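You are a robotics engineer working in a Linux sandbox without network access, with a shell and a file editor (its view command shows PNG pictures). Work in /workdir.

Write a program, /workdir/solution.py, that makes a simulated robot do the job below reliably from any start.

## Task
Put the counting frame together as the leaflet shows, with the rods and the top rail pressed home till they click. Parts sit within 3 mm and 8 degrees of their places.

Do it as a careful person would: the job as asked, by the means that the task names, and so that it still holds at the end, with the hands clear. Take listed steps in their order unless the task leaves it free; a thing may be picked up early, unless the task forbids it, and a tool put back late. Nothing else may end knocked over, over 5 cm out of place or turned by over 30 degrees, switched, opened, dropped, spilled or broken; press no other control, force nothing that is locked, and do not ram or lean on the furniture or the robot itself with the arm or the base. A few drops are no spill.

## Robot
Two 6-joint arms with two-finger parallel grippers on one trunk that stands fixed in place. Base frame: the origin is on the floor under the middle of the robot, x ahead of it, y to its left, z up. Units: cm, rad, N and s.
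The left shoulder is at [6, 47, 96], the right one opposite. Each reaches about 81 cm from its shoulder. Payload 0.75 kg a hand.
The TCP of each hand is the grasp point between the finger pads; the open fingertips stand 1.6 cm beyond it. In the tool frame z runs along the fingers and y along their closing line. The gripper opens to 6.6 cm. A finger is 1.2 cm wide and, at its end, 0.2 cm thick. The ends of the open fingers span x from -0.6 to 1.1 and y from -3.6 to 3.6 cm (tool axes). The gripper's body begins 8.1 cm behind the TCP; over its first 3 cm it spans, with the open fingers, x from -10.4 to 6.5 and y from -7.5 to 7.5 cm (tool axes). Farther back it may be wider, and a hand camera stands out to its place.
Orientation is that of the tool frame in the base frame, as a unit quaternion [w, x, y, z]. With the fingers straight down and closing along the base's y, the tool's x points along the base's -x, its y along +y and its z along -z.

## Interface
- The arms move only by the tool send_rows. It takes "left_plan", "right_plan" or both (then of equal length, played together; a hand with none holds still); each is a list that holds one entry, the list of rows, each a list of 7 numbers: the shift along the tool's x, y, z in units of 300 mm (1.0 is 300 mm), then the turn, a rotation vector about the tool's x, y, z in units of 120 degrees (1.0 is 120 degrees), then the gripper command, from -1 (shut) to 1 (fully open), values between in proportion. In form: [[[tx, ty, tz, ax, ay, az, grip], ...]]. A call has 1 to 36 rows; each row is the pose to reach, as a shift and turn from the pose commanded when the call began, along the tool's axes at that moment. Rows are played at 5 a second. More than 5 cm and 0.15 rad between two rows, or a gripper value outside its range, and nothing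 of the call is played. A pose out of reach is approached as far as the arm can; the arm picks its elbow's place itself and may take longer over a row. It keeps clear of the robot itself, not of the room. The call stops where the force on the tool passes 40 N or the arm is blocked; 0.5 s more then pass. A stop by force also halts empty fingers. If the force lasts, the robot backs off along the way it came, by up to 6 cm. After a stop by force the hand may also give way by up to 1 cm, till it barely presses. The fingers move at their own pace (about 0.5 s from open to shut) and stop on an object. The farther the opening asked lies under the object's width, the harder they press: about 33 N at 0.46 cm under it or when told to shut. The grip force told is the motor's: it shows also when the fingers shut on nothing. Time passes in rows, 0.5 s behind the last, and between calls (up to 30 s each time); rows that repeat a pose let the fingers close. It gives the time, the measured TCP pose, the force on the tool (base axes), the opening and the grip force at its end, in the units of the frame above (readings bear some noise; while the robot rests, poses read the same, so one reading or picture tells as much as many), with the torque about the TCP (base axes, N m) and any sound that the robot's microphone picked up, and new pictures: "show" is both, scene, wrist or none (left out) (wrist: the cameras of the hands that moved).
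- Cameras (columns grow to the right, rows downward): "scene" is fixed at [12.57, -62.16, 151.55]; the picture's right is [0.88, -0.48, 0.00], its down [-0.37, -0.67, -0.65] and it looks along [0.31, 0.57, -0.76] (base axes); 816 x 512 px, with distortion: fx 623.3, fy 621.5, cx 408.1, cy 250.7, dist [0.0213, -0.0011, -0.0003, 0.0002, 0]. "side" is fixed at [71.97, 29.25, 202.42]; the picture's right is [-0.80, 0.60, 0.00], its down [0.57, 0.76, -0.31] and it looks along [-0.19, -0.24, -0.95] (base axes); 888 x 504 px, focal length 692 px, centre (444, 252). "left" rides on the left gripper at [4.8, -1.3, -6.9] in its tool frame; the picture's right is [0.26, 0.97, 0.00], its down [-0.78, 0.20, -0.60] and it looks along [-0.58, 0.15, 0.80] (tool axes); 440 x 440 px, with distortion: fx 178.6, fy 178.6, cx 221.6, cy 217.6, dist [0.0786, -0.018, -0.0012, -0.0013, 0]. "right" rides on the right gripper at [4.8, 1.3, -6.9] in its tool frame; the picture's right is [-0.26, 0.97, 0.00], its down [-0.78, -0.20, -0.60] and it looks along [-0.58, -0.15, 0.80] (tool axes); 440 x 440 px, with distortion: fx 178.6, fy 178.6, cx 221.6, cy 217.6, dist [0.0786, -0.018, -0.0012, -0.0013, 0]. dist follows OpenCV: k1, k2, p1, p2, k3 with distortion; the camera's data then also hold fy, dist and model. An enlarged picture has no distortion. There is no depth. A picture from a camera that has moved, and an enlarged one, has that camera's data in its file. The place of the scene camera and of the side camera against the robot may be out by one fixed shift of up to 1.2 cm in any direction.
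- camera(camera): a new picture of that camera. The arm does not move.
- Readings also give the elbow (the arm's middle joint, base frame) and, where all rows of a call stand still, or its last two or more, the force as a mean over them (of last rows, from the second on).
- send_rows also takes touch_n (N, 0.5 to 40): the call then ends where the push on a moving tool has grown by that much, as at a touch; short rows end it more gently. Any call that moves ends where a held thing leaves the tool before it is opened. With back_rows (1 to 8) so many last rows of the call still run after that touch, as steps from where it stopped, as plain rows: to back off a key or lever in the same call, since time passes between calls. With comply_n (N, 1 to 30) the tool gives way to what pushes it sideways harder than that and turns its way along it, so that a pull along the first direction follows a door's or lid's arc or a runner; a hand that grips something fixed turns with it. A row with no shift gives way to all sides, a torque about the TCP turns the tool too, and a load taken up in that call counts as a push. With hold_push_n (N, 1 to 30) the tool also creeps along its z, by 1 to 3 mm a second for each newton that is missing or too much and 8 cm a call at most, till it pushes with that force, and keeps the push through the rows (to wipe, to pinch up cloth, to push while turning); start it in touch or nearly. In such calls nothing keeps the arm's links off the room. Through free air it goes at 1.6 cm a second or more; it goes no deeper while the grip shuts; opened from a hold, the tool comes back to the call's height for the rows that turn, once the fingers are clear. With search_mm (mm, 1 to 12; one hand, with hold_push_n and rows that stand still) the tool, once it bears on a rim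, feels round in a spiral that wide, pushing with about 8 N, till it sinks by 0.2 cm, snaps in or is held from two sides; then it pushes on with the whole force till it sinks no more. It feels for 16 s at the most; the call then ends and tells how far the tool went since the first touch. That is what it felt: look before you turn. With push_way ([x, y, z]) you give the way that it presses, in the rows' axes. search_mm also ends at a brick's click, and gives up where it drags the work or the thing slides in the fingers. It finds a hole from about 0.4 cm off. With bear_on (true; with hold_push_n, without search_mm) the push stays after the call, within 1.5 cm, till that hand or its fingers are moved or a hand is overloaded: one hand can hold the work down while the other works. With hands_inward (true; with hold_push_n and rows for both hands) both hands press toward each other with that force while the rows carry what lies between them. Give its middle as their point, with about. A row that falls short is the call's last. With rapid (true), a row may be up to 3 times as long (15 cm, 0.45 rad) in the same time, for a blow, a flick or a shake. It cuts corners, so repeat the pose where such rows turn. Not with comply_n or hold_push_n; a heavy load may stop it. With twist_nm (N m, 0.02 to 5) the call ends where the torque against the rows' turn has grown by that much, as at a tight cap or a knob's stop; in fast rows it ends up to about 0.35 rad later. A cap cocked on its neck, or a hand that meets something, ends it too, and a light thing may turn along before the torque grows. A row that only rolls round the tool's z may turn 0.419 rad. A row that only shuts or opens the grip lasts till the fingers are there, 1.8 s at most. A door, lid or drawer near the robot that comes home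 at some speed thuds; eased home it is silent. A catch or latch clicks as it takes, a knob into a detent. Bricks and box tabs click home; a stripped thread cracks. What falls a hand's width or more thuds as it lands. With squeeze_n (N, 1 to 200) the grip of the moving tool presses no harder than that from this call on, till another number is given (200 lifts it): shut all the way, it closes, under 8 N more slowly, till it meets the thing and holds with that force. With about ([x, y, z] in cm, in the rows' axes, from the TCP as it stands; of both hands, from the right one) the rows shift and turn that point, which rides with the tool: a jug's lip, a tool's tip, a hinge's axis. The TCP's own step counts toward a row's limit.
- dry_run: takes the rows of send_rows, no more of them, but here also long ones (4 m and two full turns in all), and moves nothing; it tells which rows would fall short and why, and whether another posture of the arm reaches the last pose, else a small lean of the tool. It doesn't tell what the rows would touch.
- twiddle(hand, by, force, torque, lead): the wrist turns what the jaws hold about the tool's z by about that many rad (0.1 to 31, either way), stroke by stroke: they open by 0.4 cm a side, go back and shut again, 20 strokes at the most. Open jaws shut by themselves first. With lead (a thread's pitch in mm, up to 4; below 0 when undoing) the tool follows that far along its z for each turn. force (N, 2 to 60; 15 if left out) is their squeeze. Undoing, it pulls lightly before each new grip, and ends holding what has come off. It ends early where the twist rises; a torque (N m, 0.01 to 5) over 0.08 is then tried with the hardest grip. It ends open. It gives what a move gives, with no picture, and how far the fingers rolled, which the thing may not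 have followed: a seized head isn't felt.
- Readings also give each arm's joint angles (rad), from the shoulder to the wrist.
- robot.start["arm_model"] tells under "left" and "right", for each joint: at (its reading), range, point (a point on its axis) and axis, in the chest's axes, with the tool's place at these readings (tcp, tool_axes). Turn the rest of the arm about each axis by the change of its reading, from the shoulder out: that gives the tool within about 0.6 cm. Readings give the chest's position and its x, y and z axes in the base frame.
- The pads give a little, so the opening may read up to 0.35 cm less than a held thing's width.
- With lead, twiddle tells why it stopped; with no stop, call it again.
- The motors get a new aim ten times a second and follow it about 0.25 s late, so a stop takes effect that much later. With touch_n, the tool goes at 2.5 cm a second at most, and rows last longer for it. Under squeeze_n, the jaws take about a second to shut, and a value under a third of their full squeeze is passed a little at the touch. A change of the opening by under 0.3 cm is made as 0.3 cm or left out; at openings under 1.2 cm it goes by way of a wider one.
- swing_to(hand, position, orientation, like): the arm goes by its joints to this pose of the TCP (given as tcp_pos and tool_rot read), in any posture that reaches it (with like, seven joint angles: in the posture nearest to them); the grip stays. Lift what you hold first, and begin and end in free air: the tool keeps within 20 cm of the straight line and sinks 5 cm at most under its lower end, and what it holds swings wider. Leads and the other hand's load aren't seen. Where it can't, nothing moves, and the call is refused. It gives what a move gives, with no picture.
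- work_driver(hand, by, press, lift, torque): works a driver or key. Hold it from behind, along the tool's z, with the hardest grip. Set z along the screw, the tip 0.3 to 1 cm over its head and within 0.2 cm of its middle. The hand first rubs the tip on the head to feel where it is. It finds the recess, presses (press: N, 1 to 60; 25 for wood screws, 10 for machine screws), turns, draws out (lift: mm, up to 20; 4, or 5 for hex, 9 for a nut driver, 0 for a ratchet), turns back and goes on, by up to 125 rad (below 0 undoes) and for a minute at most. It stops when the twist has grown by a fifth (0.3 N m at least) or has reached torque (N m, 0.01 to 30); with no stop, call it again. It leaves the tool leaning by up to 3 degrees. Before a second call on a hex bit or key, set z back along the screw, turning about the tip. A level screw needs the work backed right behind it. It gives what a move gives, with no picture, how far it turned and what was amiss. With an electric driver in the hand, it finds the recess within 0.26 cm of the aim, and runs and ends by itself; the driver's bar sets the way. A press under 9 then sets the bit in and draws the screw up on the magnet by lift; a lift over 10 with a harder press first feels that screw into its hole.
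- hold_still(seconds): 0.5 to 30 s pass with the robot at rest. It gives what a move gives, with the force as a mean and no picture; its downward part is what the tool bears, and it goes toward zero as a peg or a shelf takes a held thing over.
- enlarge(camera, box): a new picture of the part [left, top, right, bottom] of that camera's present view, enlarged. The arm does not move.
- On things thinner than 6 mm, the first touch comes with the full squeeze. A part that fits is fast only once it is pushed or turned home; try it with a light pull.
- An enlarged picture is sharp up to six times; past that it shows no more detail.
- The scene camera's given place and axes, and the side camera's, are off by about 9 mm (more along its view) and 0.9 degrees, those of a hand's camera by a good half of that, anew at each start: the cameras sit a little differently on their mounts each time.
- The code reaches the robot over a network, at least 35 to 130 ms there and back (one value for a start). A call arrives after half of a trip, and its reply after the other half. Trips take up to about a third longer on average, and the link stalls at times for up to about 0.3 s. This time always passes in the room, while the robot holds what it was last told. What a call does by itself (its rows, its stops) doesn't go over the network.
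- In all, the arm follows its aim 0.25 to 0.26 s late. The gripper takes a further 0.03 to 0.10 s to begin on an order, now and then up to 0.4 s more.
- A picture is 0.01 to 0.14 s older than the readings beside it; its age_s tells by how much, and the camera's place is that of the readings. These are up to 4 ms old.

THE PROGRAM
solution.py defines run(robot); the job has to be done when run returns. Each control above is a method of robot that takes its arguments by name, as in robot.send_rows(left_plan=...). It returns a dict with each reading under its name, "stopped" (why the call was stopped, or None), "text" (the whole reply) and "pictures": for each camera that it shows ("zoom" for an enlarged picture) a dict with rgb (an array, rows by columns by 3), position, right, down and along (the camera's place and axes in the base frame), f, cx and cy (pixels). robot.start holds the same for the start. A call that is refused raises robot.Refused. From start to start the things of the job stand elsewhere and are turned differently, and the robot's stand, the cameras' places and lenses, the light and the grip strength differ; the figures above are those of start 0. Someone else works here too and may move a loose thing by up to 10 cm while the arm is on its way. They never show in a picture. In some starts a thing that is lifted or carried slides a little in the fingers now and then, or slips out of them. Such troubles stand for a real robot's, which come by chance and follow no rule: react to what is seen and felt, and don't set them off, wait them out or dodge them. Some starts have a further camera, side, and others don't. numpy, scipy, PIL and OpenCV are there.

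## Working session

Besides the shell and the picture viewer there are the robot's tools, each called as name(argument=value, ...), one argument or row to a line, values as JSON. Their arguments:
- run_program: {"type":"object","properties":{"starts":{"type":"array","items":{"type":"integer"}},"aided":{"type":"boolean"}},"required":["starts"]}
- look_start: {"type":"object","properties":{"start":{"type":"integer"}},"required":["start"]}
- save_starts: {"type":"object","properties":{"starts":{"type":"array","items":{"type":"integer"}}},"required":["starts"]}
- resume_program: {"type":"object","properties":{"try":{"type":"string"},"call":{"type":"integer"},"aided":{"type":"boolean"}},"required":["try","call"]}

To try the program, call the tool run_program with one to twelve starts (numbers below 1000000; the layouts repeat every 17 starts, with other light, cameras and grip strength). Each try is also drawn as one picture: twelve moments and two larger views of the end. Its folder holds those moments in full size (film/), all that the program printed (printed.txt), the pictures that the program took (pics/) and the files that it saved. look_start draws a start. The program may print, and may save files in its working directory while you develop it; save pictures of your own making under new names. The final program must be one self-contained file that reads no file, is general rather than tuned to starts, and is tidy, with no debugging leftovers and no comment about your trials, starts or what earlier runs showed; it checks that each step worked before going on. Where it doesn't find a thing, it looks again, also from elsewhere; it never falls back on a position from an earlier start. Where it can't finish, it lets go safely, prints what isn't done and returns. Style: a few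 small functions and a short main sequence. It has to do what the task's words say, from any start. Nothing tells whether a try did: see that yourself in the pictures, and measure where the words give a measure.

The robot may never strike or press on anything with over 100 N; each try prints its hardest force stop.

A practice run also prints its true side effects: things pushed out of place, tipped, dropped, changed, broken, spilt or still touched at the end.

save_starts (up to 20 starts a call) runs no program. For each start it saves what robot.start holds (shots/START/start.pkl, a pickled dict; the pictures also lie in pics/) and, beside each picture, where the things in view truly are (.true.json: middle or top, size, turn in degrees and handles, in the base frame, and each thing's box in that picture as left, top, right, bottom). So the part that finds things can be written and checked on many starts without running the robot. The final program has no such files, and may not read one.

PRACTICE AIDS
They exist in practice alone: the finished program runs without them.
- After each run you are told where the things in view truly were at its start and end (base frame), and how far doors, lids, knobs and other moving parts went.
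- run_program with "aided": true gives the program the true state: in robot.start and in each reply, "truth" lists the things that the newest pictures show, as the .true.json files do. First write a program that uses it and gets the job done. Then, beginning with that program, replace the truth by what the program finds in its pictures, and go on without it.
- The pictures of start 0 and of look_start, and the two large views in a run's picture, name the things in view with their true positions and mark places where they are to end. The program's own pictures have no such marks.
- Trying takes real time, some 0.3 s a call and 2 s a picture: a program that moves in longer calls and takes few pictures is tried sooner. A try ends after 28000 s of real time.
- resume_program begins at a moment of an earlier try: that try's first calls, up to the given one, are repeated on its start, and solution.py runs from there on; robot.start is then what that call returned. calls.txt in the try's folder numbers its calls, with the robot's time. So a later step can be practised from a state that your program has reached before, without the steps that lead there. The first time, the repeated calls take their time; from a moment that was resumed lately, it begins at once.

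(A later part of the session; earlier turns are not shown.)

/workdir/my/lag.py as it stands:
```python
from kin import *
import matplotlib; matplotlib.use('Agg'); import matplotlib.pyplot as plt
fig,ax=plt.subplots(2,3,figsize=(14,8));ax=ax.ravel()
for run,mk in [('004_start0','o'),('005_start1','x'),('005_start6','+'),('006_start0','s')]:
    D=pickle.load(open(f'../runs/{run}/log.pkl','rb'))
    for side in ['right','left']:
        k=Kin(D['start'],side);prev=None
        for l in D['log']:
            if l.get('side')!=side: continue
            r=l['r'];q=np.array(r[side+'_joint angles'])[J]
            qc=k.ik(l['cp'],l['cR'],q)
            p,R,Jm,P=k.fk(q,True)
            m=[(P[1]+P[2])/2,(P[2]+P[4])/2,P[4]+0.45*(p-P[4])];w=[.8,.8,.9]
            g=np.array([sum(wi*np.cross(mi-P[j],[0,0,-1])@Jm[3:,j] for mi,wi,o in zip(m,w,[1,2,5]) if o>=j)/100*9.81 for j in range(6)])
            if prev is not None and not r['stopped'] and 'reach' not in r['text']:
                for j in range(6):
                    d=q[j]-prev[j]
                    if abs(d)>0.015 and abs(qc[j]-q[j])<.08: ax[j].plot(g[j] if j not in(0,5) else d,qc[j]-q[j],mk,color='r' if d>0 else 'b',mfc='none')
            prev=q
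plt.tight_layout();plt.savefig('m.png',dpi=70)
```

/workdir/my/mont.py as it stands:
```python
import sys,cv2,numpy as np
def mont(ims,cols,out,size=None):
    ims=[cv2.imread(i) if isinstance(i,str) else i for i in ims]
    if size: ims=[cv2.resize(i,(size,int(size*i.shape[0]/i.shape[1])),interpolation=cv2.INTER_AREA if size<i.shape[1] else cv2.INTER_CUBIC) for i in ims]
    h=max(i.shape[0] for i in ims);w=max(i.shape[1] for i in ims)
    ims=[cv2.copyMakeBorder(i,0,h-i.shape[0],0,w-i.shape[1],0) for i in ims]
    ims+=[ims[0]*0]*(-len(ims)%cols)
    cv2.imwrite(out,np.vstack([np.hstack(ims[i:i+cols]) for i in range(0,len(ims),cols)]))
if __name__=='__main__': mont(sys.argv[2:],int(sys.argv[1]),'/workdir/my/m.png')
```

View /workdir/my/m.png

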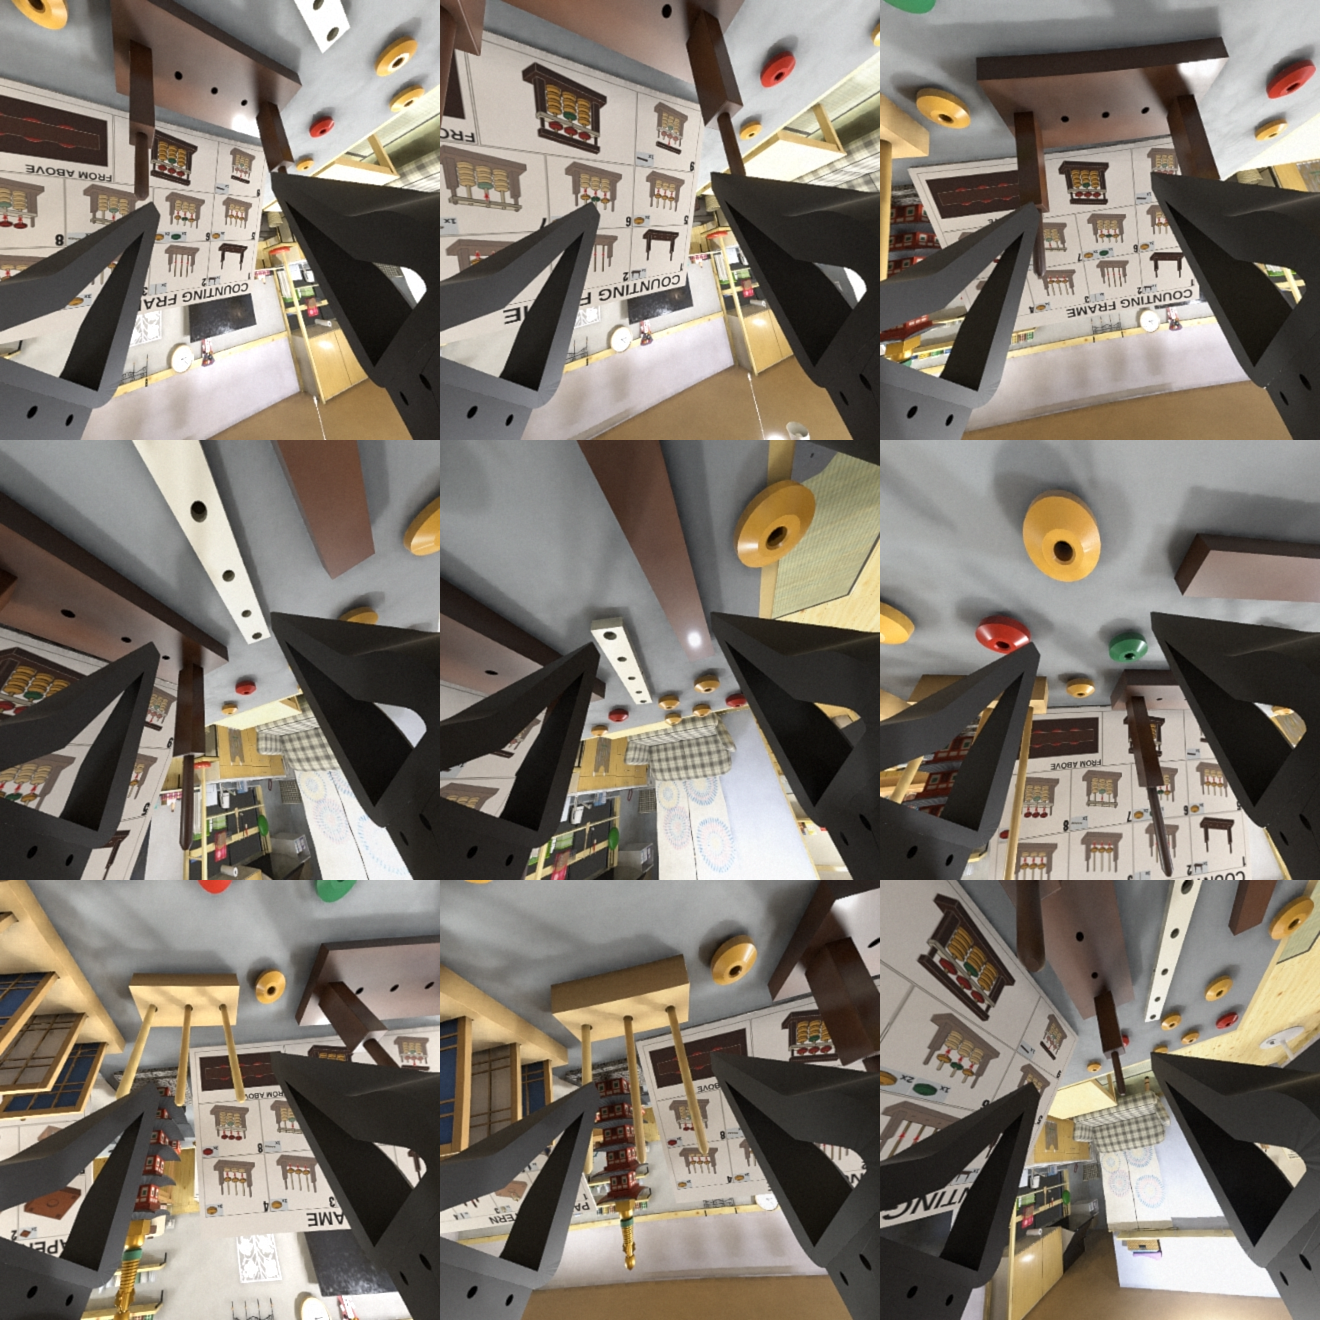

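```bash
cd /workdir/my; cat > plot.py <<'E'
import numpy as np,cv2
def scatter(P,title='',w=400,h=300):
    # P: list of (x,y,colour,marker)
    im=np.full((h,w,3),255,'u1')
    if not P: return im
    X=np.array([p[:2] for p in P]);lo,hi=X.min(0),X.max(0)+1e-9
    f=lambda x,y:(int(20+(x-lo[0])/(hi-lo)[0]*(w-40)),int(h-20-(y-lo[1])/(hi-lo)[1]*(h-40)))
    cv2.line(im,f(lo[0],0),f(hi[0],0),(200,200,200))
    for x,y,c,m in P: cv2.drawMarker(im,f(x,y),c,m,6)
    cv2.putText(im,f'{title} x {lo[0]:.2f}..{hi[0]:.2f} y {lo[1]:.3f}..{hi[1]:.3f}',(3,12),0,.42,(0,0,0));cv2.rectangle(im,(0,0),(w,h),(0,0,0))
    return im
E
sed -i 's/^import matplotlib.*/from plot import *;from mont import mont/; s/^fig,ax.*/ax=[[] for _ in range(6)]/; s/ax\[j\].plot(\(.*\),qc\[j\]-q\[j\],mk.*/ax[j].append((\1,qc[j]-q[j],(0,0,255) if d>0 else (255,0,0),"ox+s".index(mk)))/; s/^plt.tight.*/mont([scatter(a,str(j)) for j,a in enumerate(ax)],3,"m.png")/' lag.py; python lag.py
```

```text
(no output)
```

View /workdir/my/m.png

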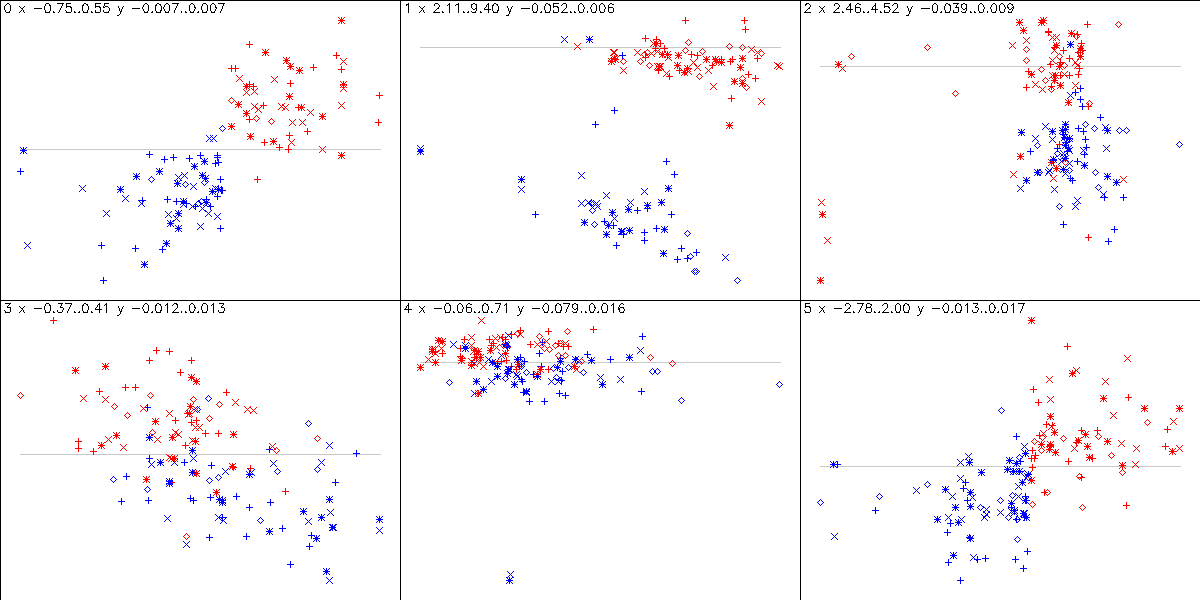

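```bash
cd /workdir/my; cat > p1_geo.py <<'E'
"""Assembles the counting frame: three rods, four layers of beads, the beam, three red beads and the top rail.

The hand cameras find the parts by fitting their edges; the same fit calibrates the arms. Lengths are in cm.
"""
from functools import lru_cache
from itertools import product

import cv2
import numpy as np
from scipy.spatial import ConvexHull
from scipy.spatial.transform import Rotation

UP = np.array([0.0, 0.0, 1.0])


# ---------------------------------------------------------------- geometry

def pose(place=(0, 0, 0), turn=(0, 0, 0)):
    """A 4x4 pose from a place and a rotation vector or matrix."""
    out = np.eye(4)
    out[:3, :3] = cv2.Rodrigues(np.array(turn, float))[0] if np.ndim(turn) == 1 else turn
    out[:3, 3] = place
    return out


def twist(frame):
    """The shift and the rotation vector of a pose."""
    return np.concatenate([frame[:3, 3], cv2.Rodrigues(np.ascontiguousarray(frame[:3, :3]))[0].ravel()])


def apply(frame, points):
    return np.asarray(points, float) @ frame[:3, :3].T + frame[:3, 3]


def unit(v):
    return v / (norm(v, axis=-1, keepdims=True) + 1e-12)


inverse, norm = np.linalg.inv, np.linalg.norm


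class Solid:
    """A convex body: its face planes, and points along its edges with the two faces that meet there."""

    def __init__(self, corners, spacing=0.4):
        self.corners = np.array(corners, float)
        hull = ConvexHull(self.corners)
        self.planes = np.unique(hull.equations.round(5), axis=0)
        self.middle = (self.corners.min(0) + self.corners.max(0)) / 2
        self.radius = norm(self.corners - self.middle, axis=1).max()
        rows = []
        for i, k in np.ndindex(hull.neighbors.shape):
            one, other = hull.equations[[i, hull.neighbors[i, k]], :3]
            if hull.neighbors[i, k] > i and one @ other < 0.9999:
                a, b = self.corners[np.delete(hull.simplices[i], k)]
                count = max(1, round(norm(b - a) / spacing))
                rows += [[a + (b - a) * (s + 0.5) / count, unit(b - a), one, other] for s in range(count)]
        self.edges = np.array(rows)

    def distance(self, points):
        return (points @ self.planes[:, :3].T + self.planes[:, 3]).max(-1)

    def hides(self, eye, points, margin):
        """Which of the points the body, grown by the margin, hides from the eye."""
        height = self.planes[:, :3] @ eye + self.planes[:, 3] - margin
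        rate = (points - eye) @ self.planes[:, :3].T
        cut = -height / np.where(abs(rate) < 1e-9, 1e-9, rate)
        enter = np.where(rate <= -1e-9, cut, 0).max(1)
        leave = np.where(rate > -1e-9, cut, 1).min(1)
        return np.maximum(enter, 0) < np.minimum(leave, 1)


def box(x, y, z, spacing=0.4):
    return Solid(list(product(x, y, z)), spacing)


def ring(count):
    angles = np.arange(count) * 2 * np.pi / count
    return np.c_[np.cos(angles), np.sin(angles), np.zeros(count)]


def lathe(profile, x=0.0, sides=16):
    """A body of revolution about an upright axis, from (radius, height) pairs."""
    return Solid(np.concatenate([ring(sides) * radius + [x, 0, z] for radius, z in profile]))


def rim(x, z, radius, facing=1):
    """Edge points round a hole in a level face."""
    out = ring(14)
    return np.stack([[x, 0, z] + radius * out, np.cross(UP, out), -out, facing * UP + 0 * out], 1)


class Thing:
    """Convex bodies and holes of one colour, with a pose."""

    def __init__(self, name, colour, solids, holes=(), frame=np.eye(4)):
        self.name, self.colour, self.solids, self.pose = name, colour, list(solids), frame
        self.holes = np.concatenate([np.zeros((0, 4, 3)), *holes])

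    @property
    def place(self):
        return self.pose[:3, 3]

    def outline(self, eye):
        """The edge points that face the eye: place, tangent, way out, and whether the colour changes there."""
        edges = np.concatenate([solid.edges for solid in self.solids])
        front = np.einsum("nij,nj->ni", edges[:, 2:], eye - edges[:, 0]) > 0
        border = front[:, 0] != front[:, 1]
        shown = border | front.all(1) & ((edges[:, 2] * edges[:, 3]).sum(1) < 0.5)
        edges = edges[shown]
        holes = self.holes[(self.holes[:, 3] * unit(eye - self.holes[:, 0])).sum(1) > 0.25]
        return (np.r_[edges[:, 0], holes[:, 0]], np.r_[edges[:, 1], holes[:, 1]],
                np.r_[unit(edges[:, 2] + edges[:, 3]), holes[:, 2]], np.r_[border[shown], [True] * len(holes)] > 0)

    def hides(self, eye, points, margin):
        back = inverse(self.pose)
        eye, points = apply(back, eye), apply(back, points)
        rays = unit(points - eye)
        hidden = np.zeros(len(points), bool)
        for solid in self.solids:
            way = solid.middle - eye
            near = way @ way - (rays @ way) ** 2 < (solid.radius + 0.5) ** 2
            if near.any():
                hidden[near] |= solid.hides(eye, points[near], margin)
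        return hidden
E
cat > p2_vision.py <<'E'


# ---------------------------------------------------------------- seeing

# Bounds of log(red / green), log(green / blue) and log brightness, against the table's grey.
COLOURS = {"yellow": ((0.12, 0.40, -0.8), (0.70, 3.0, 1.0)), "red": ((0.55, -0.2, -1.6), (3.0, 0.9, 0.6)),
           "green": ((-3.0, 0.05, -1.6), (-0.22, 0.9, 0.5)), "wood": ((0.06, 0.24, -0.9), (0.50, 1.1, 1.0)),
           "brown": ((0.11, -0.05, -3.0), (0.85, 0.48, 0.1)), "white": ((-0.08, -0.06, 0.22), (0.08, 0.2, 1.5)),
           "grey": ((-0.06, -0.09, -0.8), (0.06, 0.09, 0.3))}


def likeness(rgb, colour):
    """How well pixels match a colour, from 0 to 1."""
    log = np.log(rgb + 0.03)
    traits = np.stack([log[..., 0] - log[..., 1], log[..., 1] - log[..., 2], log[..., :2].mean(-1)], -1)
    low, high = COLOURS[colour]
    return np.clip(0.5 + np.minimum(traits - low, high - traits) / (0.08, 0.12, 0.2), 0, 1).prod(-1)


def camera_pose(picture):
    axes = np.c_[picture["right"], picture["down"], picture["along"]]
    return pose(picture["position"], Rotation.from_matrix(axes).as_matrix())


class View:
    """A picture of a hand's camera, with the arm's posture."""

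    def __init__(self, picture, arm):
        self.arm, self.q = arm, arm.joints(camera_pose(picture) @ inverse(arm.mount), arm.q)
        self.rgb = cv2.GaussianBlur(picture["rgb"].astype(np.float32), (0, 0), 0.7)
        self.focal = np.array([picture["f"], picture.get("fy", picture["f"])])
        self.centre = np.array([picture["cx"], picture["cy"]]) - 0.5
        self.dist = np.array(picture.get("dist", np.zeros(5)))
        self.hand = Thing("hand", None, hand_solids(round(arm.width, 1))[:2])
        self.update()

    def update(self):
        self.hand.pose = self.arm.tool(self.q)
        self.pose = self.hand.pose @ self.arm.mount @ pose(self.arm.errors[6:9], self.arm.errors[9:])
        self.eye, self.back = self.pose[:3, 3], inverse(self.pose)

    def pixels(self, points):
        local = apply(self.back, points)
        flat = np.clip(local[..., :2] / np.maximum(local[..., 2:], 1e-3), -1.5, 1.5)
        k1, k2, p1, p2, k3 = self.dist
        r2 = (flat * flat).sum(-1, keepdims=True)
        grow = 1 + r2 * (k1 + r2 * (k2 + r2 * k3)) + 2 * flat @ [[p2], [p1]]
        return (flat * grow + r2 * [p2, p1]) * self.focal + self.centre

    def shows(self, points, others=()):
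        """Which points lie in the picture, clear of the fingers and of other things."""
        pixels = self.pixels(points)
        seen = ((pixels > 3) & (pixels < np.array(self.rgb.shape[1::-1]) - 4)).all(-1)
        for other in (self.hand, *others):
            if seen.any():
                seen[seen] = ~other.hides(self.eye, points[seen], 0.1)
        return seen

    def colours(self, pixels):
        return cv2.remap(self.rgb, pixels.astype(np.float32), None, cv2.INTER_CUBIC,
                         borderMode=cv2.BORDER_REPLICATE).clip(0) / self.arm.white


class Trace:
    """A thing's outline in a view, and the picture's edges on short lines across it."""

    def __init__(self, view, thing, reach, others):
        self.view, self.thing = view, thing
        points, tangents, outs, border = thing.outline(apply(inverse(thing.pose), view.eye))
        world = apply(thing.pose, points)
        seen = view.shows(world, [other for other in others if other is not thing])
        if len(thing.solids) > 1 and seen.any():
            seen[seen] = ~thing.hides(view.eye, world[seen] + 0.05 * unit(view.eye - world[seen]), -0.005)
        self.points, self.count = points[seen], seen.sum()
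        if not self.count:
            return
        self.pixels = self.project(self.points)
        along = unit(self.project(self.points + 0.05 * tangents[seen]) - self.pixels)
        across = along[:, ::-1] * [1, -1]
        outward = self.project(self.points + 0.05 * outs[seen]) - self.pixels
        self.across = across * np.sign((across * outward).sum(1))[:, None]
        steps = np.arange(-reach - 2, reach + 2.1, 0.5)
        lines = self.pixels[:, None] + self.across[:, None] * steps[:, None]
        rgb = sum(view.colours(lines + side * along[:, None]) for side in (-1, 0, 1)) / 3
        slope = norm(rgb[:, 4:-2] - rgb[:, 2:-4], axis=2)
        before, here, after = slope[:, :-2], slope[:, 1:-1], slope[:, 2:]
        contrast = here / (0.3 + rgb[:, 4:-4].mean(2))
        like = likeness(rgb, thing.colour)
        inner, outer = like[:, :-8], like[:, 8:]
        fitting = np.where(border[seen, None], (0.1 + 0.9 * inner) * (1 - 0.7 * outer), 0.1 + 0.4 * inner * outer)
        self.scores = ((here > before) & (here >= after)) * fitting * contrast ** 2 / (contrast ** 2 + 0.01)
        self.offsets = steps[4:-4] + np.clip(0.25 * (after - before) / (2 * here - before - after + 1e-9), -0.3, 0.3)

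    def project(self, points):
        return self.view.pixels(apply(self.thing.pose, points))

    def moved(self):
        return ((self.project(self.points) - self.pixels) * self.across).sum(1)

    def support(self):
        """The number of outline points that lie on an edge."""
        return (np.where(abs(self.offsets - self.moved()[:, None]) < 1.2, self.scores, 0).max(1) > 0.08).sum()


def fit(views, things, arrange, count, others=(), reaches=(10, 5, 2.5, 2)):
    """Finds the unknowns, in units of their spread, with which arrange lays the things' outlines on the edges."""
    unknowns, traces = np.zeros(count), []
    for reach in reaches:
        arrange(unknowns)
        traces = [Trace(view, thing, reach, others) for view in views for thing in things]
        traces = [trace for trace in traces if trace.count]
        if not traces:
            break
        slopes = []
        for nudge in np.eye(count) * 1e-3:
            arrange(unknowns + nudge)
            slopes.append(np.concatenate([trace.moved() for trace in traces]) * 1e3)
        slopes, step = np.array(slopes), np.zeros(count)
        offsets, scores = (np.concatenate([getattr(t, key) for t in traces]) for key in ("offsets", "scores"))
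        for blur in np.geomspace(reach * 0.6, reach * 0.25, 10):
            votes = scores * np.exp(-0.5 * ((offsets - (step @ slopes)[:, None]) / blur) ** 2)
            weighted = slopes / (votes.sum(1) + 0.15) / max(1.0, blur) ** 2
            step = np.linalg.solve((weighted * votes.sum(1)) @ slopes.T + np.eye(count),
                                   weighted @ (votes * offsets).sum(1) - unknowns)
        unknowns += step
    arrange(unknowns)
    return traces
E
cat > p3_arm.py <<'E'


# ---------------------------------------------------------------- the arms

@lru_cache(None)
def hand_solids(width):
    """The gripper in the tool's axes, opened to a width; the two fingers come first."""
    half = width / 2
    fingers = [Solid([[x, side * (half + y), 1.6] for x in (-0.3, 0.75) for y in (0, 0.2)]
                     + [[x, side * (half + y), -5] for x in (-2.8, 2.9) for y in (0.6, 2.7)]) for side in (-1, 1)]
    return fingers + [box((-2.4, 2.4), (-half - 2.7, half + 2.7), (-7.3, -5), 0.8), box((-1.8, 1.8), (-7.6, 7.6), (-9.8, -7.3), 0.8),
                      box((-3.9, 3.1), (-3, 3), (-22, -7.3), 0.8), box((-11.4, -3), (-2.4, 2.4), (-13.6, -9.4), 0.8),
                      box((3, 6.4), (-2.2, 2.2), (-9, -7.2), 0.8)]


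JOINTS = [0, 1, 3, 4, 5, 6]


class Kinematics:
    """An arm's chain of joints, with the errors of its six readings and of its camera's mount."""

    def __init__(self, start, side):
        model, chest = start["arm_model"][side], pose(start["chest position"], np.array(start["chest axes"]).T)
        self.side, self.errors, self.white = side, np.zeros(12), np.full(3, 140.0)
        self.zero, self.limits = np.array(model["at"])[JOINTS], np.array(model["range"])[JOINTS]
        self.pivots = apply(chest, model["point"])[JOINTS]
        self.axes = unit(np.array(model["axis"]) @ chest[:3, :3].T)[JOINTS]
        self.tip = chest @ pose(model["tcp"], Rotation.from_matrix(np.array(model["tool_axes"]).T).as_matrix())
        self.read(start)
        self.mount = inverse(self.chain(self.q)[0]) @ camera_pose(start["pictures"][side])

    def read(self, reply):
        turn = Rotation.from_quat(np.roll(reply[self.side + "_tool_rot"], -1)).as_matrix()
        self.q = self.joints(pose(reply[self.side + "_tcp_pos"], turn), np.array(reply[self.side + "_joint angles"])[JOINTS])
        self.width = reply[self.side + "_grip_width"]

    def chain(self, q):
        """The tool's pose, and the joints' places and axes, at these angles."""
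        frame, pivots, axes = np.eye(4), [], []
        for pivot, axis, angle in zip(self.pivots, self.axes, q - self.zero):
            pivots.append(frame[:3, :3] @ pivot + frame[:3, 3])
            axes.append(frame[:3, :3] @ axis)
            turn = pose(turn=axis * angle)
            turn[:3, 3] = pivot - turn[:3, :3] @ pivot
            frame = frame @ turn
        return frame @ self.tip, np.array(pivots), np.array(axes)

    def joints(self, target, q):
        """The angles near q that give a pose, or None."""
        for _ in range(40):
            tool, pivots, axes = self.chain(q)
            miss = np.r_[target[:3, 3] - tool[:3, 3], Rotation.from_matrix(target[:3, :3] @ tool[:3, :3].T).as_rotvec() * 20]
            if norm(miss) < 2e-3:
                return q
            slopes = np.c_[np.cross(axes, tool[:3, 3] - pivots), axes * 20]
            step = np.linalg.solve(slopes @ slopes.T + 1e-3 * np.eye(6), slopes @ miss)
            q = q + step * min(1, 0.4 / abs(step).max())
        return None

    def tool(self, q=None):
        """Where the tool truly is at these readings."""
        return self.chain((self.q if q is None else q) + self.errors[:6])[0]
E
cat > dev.py <<'E'
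import pickle,sys,os,time
D=os.path.dirname(os.path.abspath(__file__))
for f in sorted(os.listdir(D)):
    if f[0]=='p' and f[1].isdigit() and f.endswith('.py'): exec(compile(open(f'{D}/{f}').read(),f,'exec'))
np.set_printoptions(precision=3,suppress=True,linewidth=200)
from mont import mont
def draw(view,traces,S=2,crop=None):
    im=cv2.resize(view.rgb.clip(0,255).astype('u1')[...,::-1],None,fx=S,fy=S,interpolation=cv2.INTER_CUBIC)
    for t in traces:
        if t.view is not view or not t.count: continue
        ok=np.where(abs(t.offsets-t.moved()[:,None])<1.2,t.scores,0).max(1)>0.08
        for p,o in zip(t.project(t.points),ok):
            cv2.circle(im,tuple(int(v) for v in ((p+.5)*S-.5)*8),6,(0,255,0) if o else (255,0,255),-1,cv2.LINE_AA,3)
    return im
def oldviews(run,side,start=None,tags=None):
    L=pickle.load(open(f'{D}/../runs/{run}/log.pkl','rb'));arm=start or Kinematics(L['start'],side);V=[]
    for l in L['log']:
        r=l['r']
        if l.get('side')==side: arm.read(r)
        for c,p in r.get('pictures',{}).items():
            if (c==side or (c=='zoom' and l['tag']=='closezoom')) and (tags is None or l['tag'] in tags): V.append(View(p,arm));V[-1].tag=l['tag']
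    return arm,V
E
cat > dims.py <<'E'
from dev import *
import json
arm,V=oldviews('004_start0','right');_,W=oldviews('006_start0','right',arm,['close','closezoom'])
print(len(V),len(W),[(w.centre,w.focal) for w in W[:3]],W[0].q-W[1].q)
arm.errors[:]=np.r_[np.radians([-.1,-.2,.07,-1,.1,.1]),arm.mount[:3,:3].T@[.14,.6,-.15],0,0,0]
for v in V+W: v.update()
T=json.load(open('../shots/0/pics/000_scene.true.json'))['things']
def ortho(v,z,S=8):
    y,x=np.meshgrid(25-np.arange(75*S)/S,72-np.arange(45*S)/S)
    return (v.colours(v.pixels(np.dstack([x,y,x*0+z])))*140).clip(0,255).astype('u1')[...,::-1]
o=np.argsort([-v.eye[2]*-v.pose[2,2] for v in V])[:4];print(o,[V[i].eye for i in o])
mont([ortho(V[i],74.3) for i in o[:2]]+[ortho(V[i],76.2) for i in o[:2]],2,'m.png')
E
python dims.py
```

```text
59 45 [(array([221.1, 217.1]), array([178.6, 178.6])), (array([441.6, 434. ]), array([383.5, 383.5])), (array([  2.8, 432.7]), array([381.1, 381.1]))] [0. 0. 0. 0. 0. 0.]
[28 30 54 12] [array([ 34.14 , -13.424, 103.695]), array([ 42.855, -23.964, 105.895]), array([ 45.376, -17.978, 102.909]), array([ 33.7  , -17.903, 103.642])]
```

View /workdir/my/m.png

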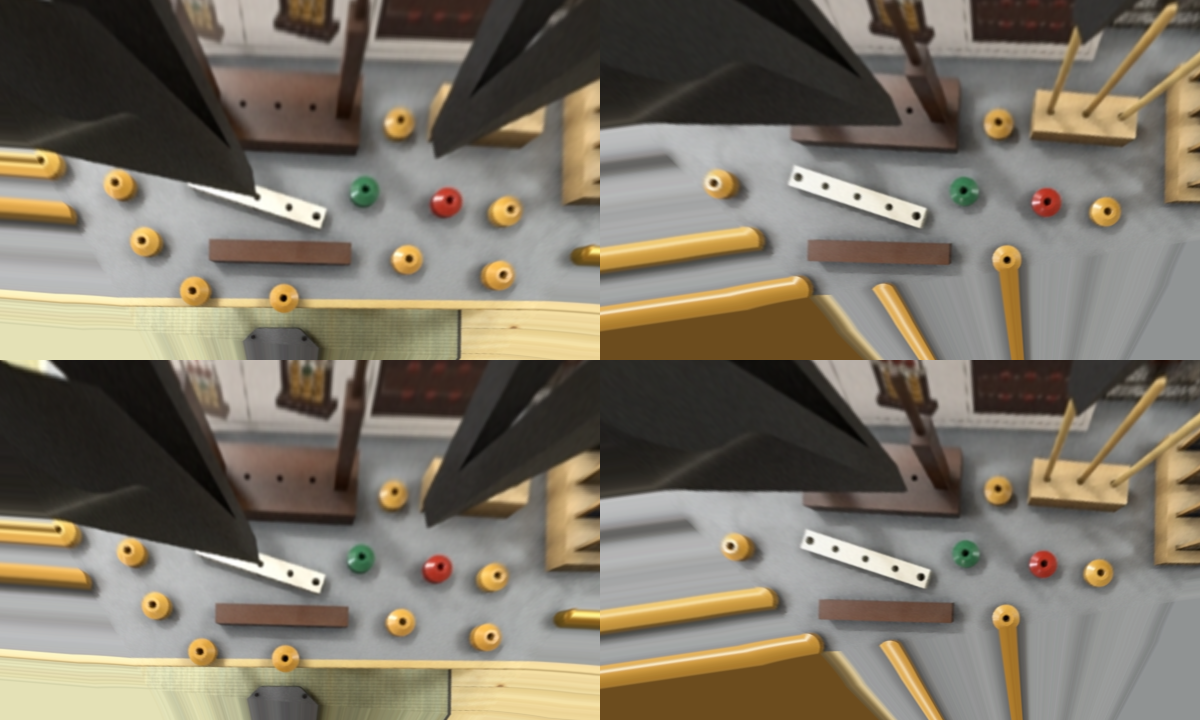

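```bash
cd /workdir/my; cat > dims.py <<'E'
from dev import *
import json
arm,V=oldviews('004_start0','right');_,W=oldviews('006_start0','right',arm,['close','closezoom'])
E0=np.r_[np.radians([-.1,-.2,.07,-1,.1,.1]),arm.mount[:3,:3].T@[.14,.6,-.15],0,0,0]
V=V[::3]+W
T=json.load(open('../shots/0/pics/000_scene.true.json'))['things']
P={};S={}
def par(n,v,s): P[n]=v;S[n]=s
for i in range(12): par(f'e{i}',E0[i],[.02,.3,.01][(i>=6)+(i>=9)] if i else 1e-5)
par('tz',73,.5)
for n,(x,y,a) in dict(stand=(57.3,-9.2,-93),beam=(47.4,-7.1,-108),rail=(40.5,-9.9,-91),holder=(56.6,-34.9,-93.5)).items():
    par(n+'x',x,.4);par(n+'y',y,.4);par(n+'a',np.radians(a),.03)
for n,v in dict(sL=10,sW=4.2,sH=2.4,pX=7.8,pL=1,pW=1,pH=11.6,nR=.5,nH=17.3,hX=4.2,hR=.45,bL=8.7,bW=1.3,bH=1.25,bR=.52,bR2=.6,rL=8.7,rW=1.3,rH=1.85,oL=6,oW=2.4,oH=3.2,oX=4.2,oR=.5,dR=.4,dH=16.8,eR=1.8,eH=1.9).items(): par(n,v,.15 if n not in('dH','oH') else .6)
B=[t for t in T if 'bead' in t['name']]
for i,b in enumerate(B): par(f'b{i}x',b['centre'][0],.4);par(f'b{i}y',b['centre'][1],.4)
for i in range(3):
    for k in 'xy': par(f'd{i}{k}',0,.1);par(f'd{i}a{k}',0,.04)
P0=dict(P)
class Hole(Thing):
    def outline(s,eye):
        h=s.holes[(s.holes[:,3]*unit(eye-s.holes[:,0])).sum(1)>.3];return h[:,0],h[:,1],h[:,2],np.ones(len(h),bool)
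things=[];rules=[]
def add(t,f): things.append(t);rules.append(f)
fr=lambda p,n:pose([p[n+'x'],p[n+'y'],p['tz']],[0,0,p[n+'a']])
sc=lambda p,*k:np.diag([p[n]/P0[n] if n else 1 for n in k]+[1])
def bx(n,c,L,Wd,H,pre=lambda p:np.eye(4),z0=0): add(Thing(n,c,[box((-P[L],P[L]),(-P[Wd],P[Wd]),(z0,P[H]))]),lambda p:fr(p,n)@pre(p)@sc(p,L,Wd,H))
def hole(n,c,X,k,H,R): add(Hole('hole',c,[],[rim(0,0,P[R])]),lambda p:fr(p,n)@pose([k*p[X],0,p[H]])@sc(p,R,R,0))
bx('stand','brown','sL','sW','sH');bx('beam','white','bL','bW','bH');bx('rail','brown','rL','rW','rH');bx('holder','wood','oL','oW','oH')
for k in(-1,1):
    bx('stand','brown','pL','pW','pH',lambda p,k=k:pose([k*p['pX'],0,0]),2.0)
    add(Thing('pin','brown',[lathe([(.5,11.3),(.5,17.1),(.35,17.3)])]),lambda p,k=k:fr(p,'stand')@pose([k*p['pX'],0,0])@sc(p,'nR','nR','nH'))
    hole('beam','white','pX',k,'bH','bR2')
for k in(-1,0,1):
    hole('stand','brown','hX',k,'sH','hR');hole('beam','white','hX',k,'bH','bR')
    add(Thing('rod','wood',[lathe([(.4,-1),(.4,13.4),(.28,13.6)])]),lambda p,k=k,n=f'd{k+1}':fr(p,'holder')@pose([k*p['oX']+p[n+'x'],p[n+'y'],3.2],[p[n+'ax'],p[n+'ay'],0])@np.diag([p['dR']/.4]*2+[(p['dH']-3.2)/13.6,1]))
bead=[lathe([(.8,0),(1.8,.65),(1.8,1.25),(.8,1.9)],sides=24)]
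for i,b in enumerate(B): add(Thing('bead',b['name'].split()[0],bead),lambda p,i=i:pose([p[f'b{i}x'],p[f'b{i}y'],p['tz']])@sc(p,'eR','eR','eH'))
K=list(P);x0=np.array([P[k] for k in K]);s=np.array([S[k] for k in K])
def arrange(x):
    global cur
    cur=dict(zip(K,x0+x*s));e=(x0+x*s)[:12]
    if (arm.errors!=e).any():
        arm.errors[:]=e
        for v in V: v.update()
    for t,f in zip(things,rules): t.pose=f(cur)
oth=[t for t in things if t.name in('stand','holder','pin','rod')]
class Sh(Thing):
    def __init__(s,t): s.t=t
    def hides(s,e,p,m): return s.t.hides(e,p+.05*unit(e-p),-.01)
t0=time.time();tr=fit(V,things,arrange,len(K),[Sh(t) for t in oth],(10,5,3,2));print(time.time()-t0)
print({k:round(float(v),3) for k,v in cur.items()})
print(np.array([[cur[f'b{i}x'],cur[f'b{i}y']] for i in range(15)]).T-np.array([b['centre'][:2] for b in B]).T)
pickle.dump(cur,open('dims.pkl','wb'))
for n in {t.name for t in things}: print(n,sum(t.support() for t in tr if t.thing.name==n)/sum(t.count for t in tr if t.thing.name==n))
for i,w in enumerate(W): cv2.imwrite(f'/tmp/w{i}.png',draw(w,tr,1.5))
mont([f'/tmp/w{i}.png' for i in (3,13,28,38)],2,'m.png')
E
python dims.py
```

```text
14.860819339752197
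{'e0': -0.002, 'e1': 0.001, 'e2': -0.003, 'e3': -0.015, 'e4': 0.005, 'e5': -0.0, 'e6': 0.495, 'e7': -0.198, 'e8': -0.378, 'e9': 0.002, 'e10': 0.003, 'e11': 0.002, 'tz': 73.119, 'standx': 57.538, 'standy': -9.712, 'standa': -1.622, 'beamx': 47.189, 'beamy': -6.954, 'beama': -1.883, 'railx': 40.227, 'raily': -9.919, 'raila': -1.597, 'holderx': 56.593, 'holdery': -34.87, 'holdera': -1.648, 'sL': 9.998, 'sW': 4.193, 'sH': 2.224, 'pX': 7.797, 'pL': 0.869, 'pW': 1.261, 'pH': 11.406, 'nR': 0.491, 'nH': 16.918, 'hX': 4.199, 'hR': 0.389, 'bL': 8.701, 'bW': 1.29, 'bH': 1.042, 'bR': 0.419, 'bR2': 0.499, 'rL': 8.718, 'rW': 1.307, 'rH': 1.679, 'oL': 5.972, 'oW': 2.397, 'oH': 2.914, 'oX': 4.262, 'oR': 0.5, 'dR': 0.404, 'dH': 16.4, 'eR': 1.822, 'eH': 1.755, 'b0x': 44.852, 'b0y': 18.028, 'b1x': 45.327, 'b1y': -38.041, 'b2x': 67.399, 'b2y': 16.198, 'b3x': 48.669, 'b3y': 10.296, 'b4x': 38.267, 'b4y': 16.646, 'b5x': 37.338, 'b5y': -37.195, 'b6x': 51.322, 'b6y': 19.234, 'b7x': 35.372, 'b7y': 0.847, 'b8x': 47.839, 'b8y': -20.385, 'b9x': 46.476, 'b9y': -30.657, 'b10x': 34.48, 'b10y': -10.356, 'b11x': 41.551, 'b11y': 7.057, 'b12x': 56.239, 'b12y': -24.656, 'b13x': 39.33, 'b13y': -25.734, 'b14x': 58.731, 'b14y': 10.554, 'd0x': -0.009, 'd0ax': -0.035, 'd0y': 0.153, 'd0ay': -0.034, 'd1x': 0.075, 'd1ax': -0.036, 'd1y': 0.116, 'd1ay': 0.036, 'd2x': 0.019, 'd2ax': 0.033, 'd2y': -0.047, 'd2ay': 0.036}
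[[ 0.452  0.027  0.199  0.369  0.467  0.038  0.422  0.272  0.139  0.076  0.28   0.351  0.139  0.13   0.331]
 [-0.572 -0.441 -0.902 -0.504 -0.554 -0.395 -0.766 -0.353 -0.485 -0.457 -0.356 -0.443 -0.556 -0.434 -0.646]]
rod 0.9153945666235447
bead 0.7833611659328982
hole 0.7394736842105263
pin 0.9271070615034168
beam 0.7704411351503231
rail 0.8190114068441064
stand 0.9067011227945108
holder 0.9770399152243023
```

View /workdir/my/m.png

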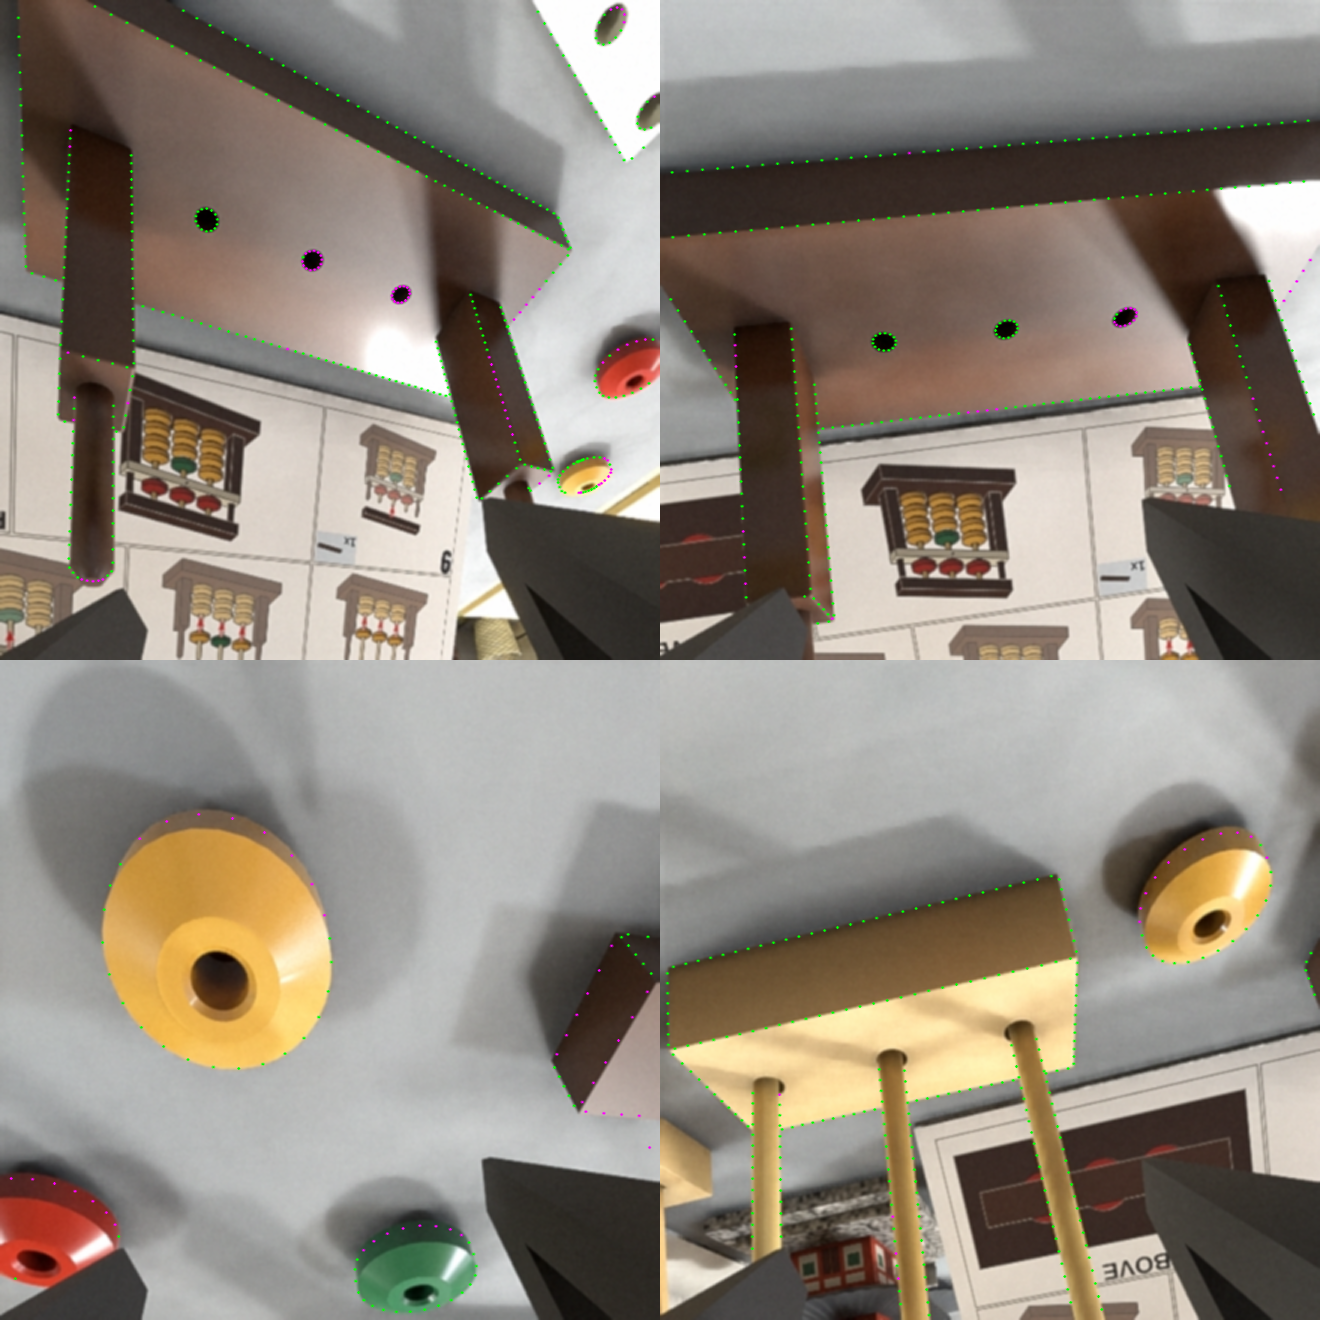

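```bash
cd /workdir/my; python - <<'E'
from mont import *
import cv2
def c(n,x,y,w,h=None):
    im=cv2.imread(f'../runs/006_start0/pics/{n}.png')[y:y+(h or w),x:x+w]
    return cv2.resize(im,(440,440),interpolation=cv2.INTER_CUBIC)
mont([c('057_zoom',110,60,240),c('066_zoom',20,40,220),c('033_zoom',20,300,100),c('082_zoom',0,80,300),c('090_zoom',100,80,300) if 0 else c('089_zoom',150,100,240),c('096_zoom',0,20,200)],3,'m.png')
E
```

```text
(no output)
```

View /workdir/my/m.png

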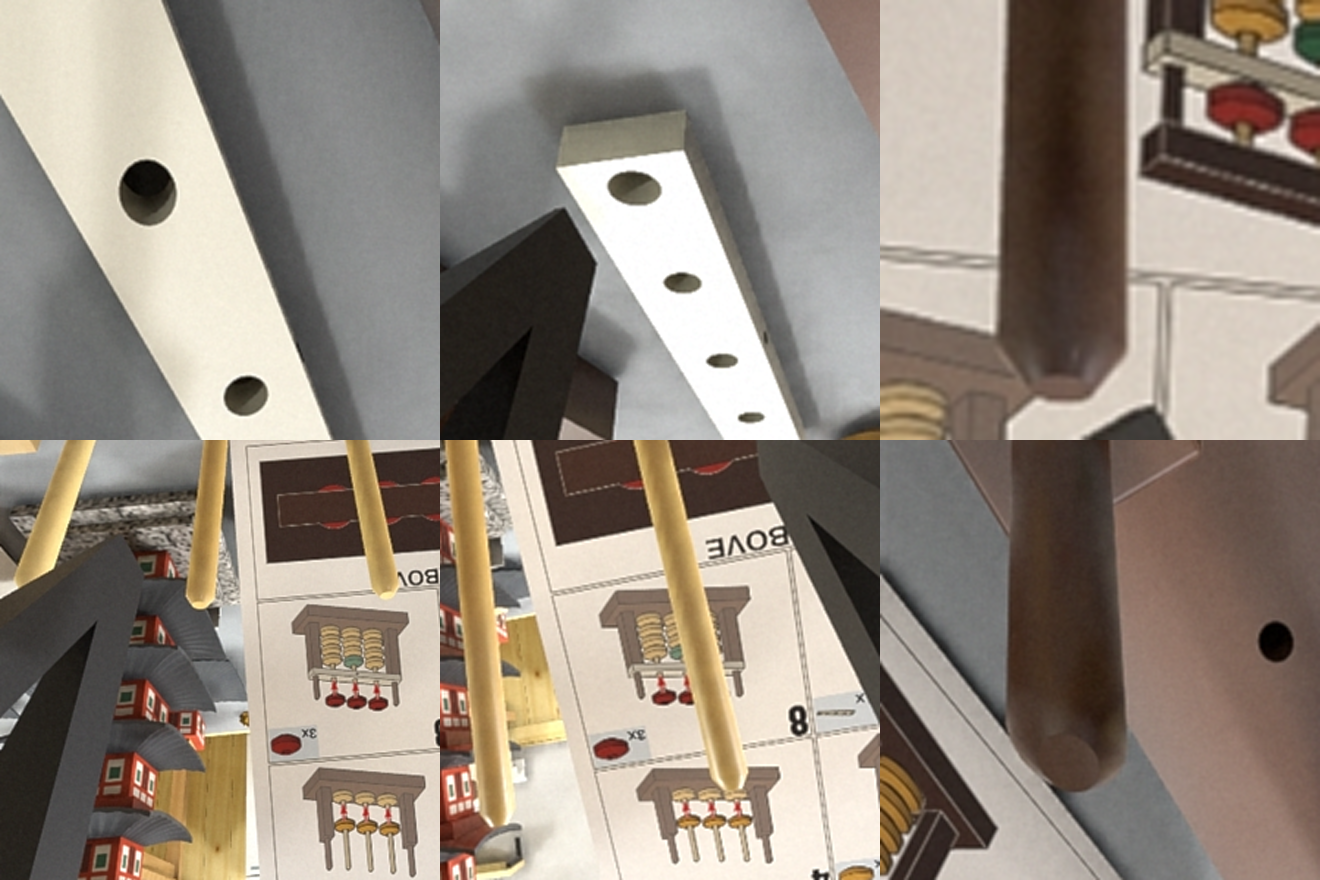

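```bash
cd /workdir/my; python - <<'E'
s=open('dims.py').read()
s=s.replace("eR=1.8,eH=1.9)","eR=1.8,eH=1.9,e1H=.5,e2H=1.3,eF=.85,eO=.45)").replace("sH=2.4","sH=2.3").replace("pL=1,pW=1,pH=11.6","pL=.9,pW=1.3,pH=11.5").replace("bH=1.25","bH=1.1").replace("rH=1.85","rH=1.75").replace("oH=3.2","oH=3.0").replace("dH=16.8","dH=16.6")
s=s.replace("(.5,17.1),(.35,17.3)","(.5,16.85),(.22,17.3)").replace("(.4,13.4),(.28,13.6)","(.4,13.2),(.18,13.6)")
s=s.replace("for i,b in enumerate(B): add(Thing('bead',b['name'].split()[0],bead),lambda p,i=i:pose([p[f'b{i}x'],p[f'b{i}y'],p['tz']])@sc(p,'eR','eR','eH'))",
"""class Ring(Thing):
    def outline(s,eye):
        o=ring(24);p=o*s.r;k=((o*(eye-p)).sum(1)>0 if s.m==0 else unit(eye-p)@UP*.85+.5*(o*unit(eye-p)).sum(1)>0.05)
        b=((o*(eye-p)).sum(1)<0) if s.m==1 else np.full(24,s.m==0)
        return p[k],np.cross(UP,o)[k],o[k],b[k]
for i,b in enumerate(B):
    c=b['name'].split()[0]
    for m,(R,H) in enumerate([('eR','e1H'),('eR','e2H'),('eF','eH')]):
        t=Ring('bead%d'%m,c,[]);t.m=m;t.r=P[R];add(t,lambda p,i=i,R=R,H=H:pose([p[f'b{i}x'],p[f'b{i}y'],p['tz']+p[H]])@sc(p,R,R,0))
    add(Hole('bh',c,[],[rim(0,0,.45)]),lambda p,i=i:pose([p[f'b{i}x'],p[f'b{i}y'],p['tz']+p['eH']])@sc(p,'eO','eO',0))""")
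s=s.replace("V=V[::3]+W","V=V[::6]+W").replace("(10,5,3,2)","(10,5,3,2,1.5)").replace("{k:round(float(v),3) for k,v in cur.items()}","' '.join(f'{k}={v:.3f}' for k,v in cur.items() if not(k[0]=='b' and k[1].isdigit()))").replace("print(np.array([[cur","(np.array([[cur").replace("(3,13,28,38)","(18,24,28,39)")
open('dims.py','w').write(s)
E
python dims.py
```

```text
26.134894371032715
e0=-0.002 e1=0.001 e2=-0.003 e3=-0.015 e4=0.005 e5=-0.000 e6=0.480 e7=-0.205 e8=-0.341 e9=0.003 e10=0.003 e11=0.002 tz=73.167 standx=57.598 standy=-9.693 standa=-1.622 beamx=47.247 beamy=-6.928 beama=-1.884 railx=40.283 raily=-9.902 raila=-1.597 holderx=56.628 holdery=-34.854 holdera=-1.649 sL=10.005 sW=4.199 sH=2.211 pX=7.803 pL=0.871 pW=1.260 pH=11.393 nR=0.485 nH=17.130 hX=4.200 hR=0.394 bL=8.715 bW=1.297 bH=1.013 bR=0.425 bR2=0.502 rL=8.722 rW=1.305 rH=1.658 oL=5.965 oW=2.394 oH=2.908 oX=4.266 oR=0.500 dR=0.408 dH=16.460 eR=1.793 eH=1.614 e1H=0.344 e2H=1.143 eF=0.436 eO=0.435 d0x=0.003 d0ax=-0.036 d0y=0.166 d0ay=-0.034 d1x=0.083 d1ax=-0.035 d1y=0.147 d1ay=0.038 d2x=0.033 d2ax=0.036 d2y=-0.010 d2ay=0.036
bead2 0.923863235812478
stand 0.9001095023725514
bh 0.7455179282868526
holder 0.957983193277311
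pin 0.9155485398579322
hole 0.6328754144954998
bead1 0.8291774147320149
rail 0.7592165898617511
bead0 0.8479312197743148
beam 0.7606226335717291
rod 0.8970375722543352
```

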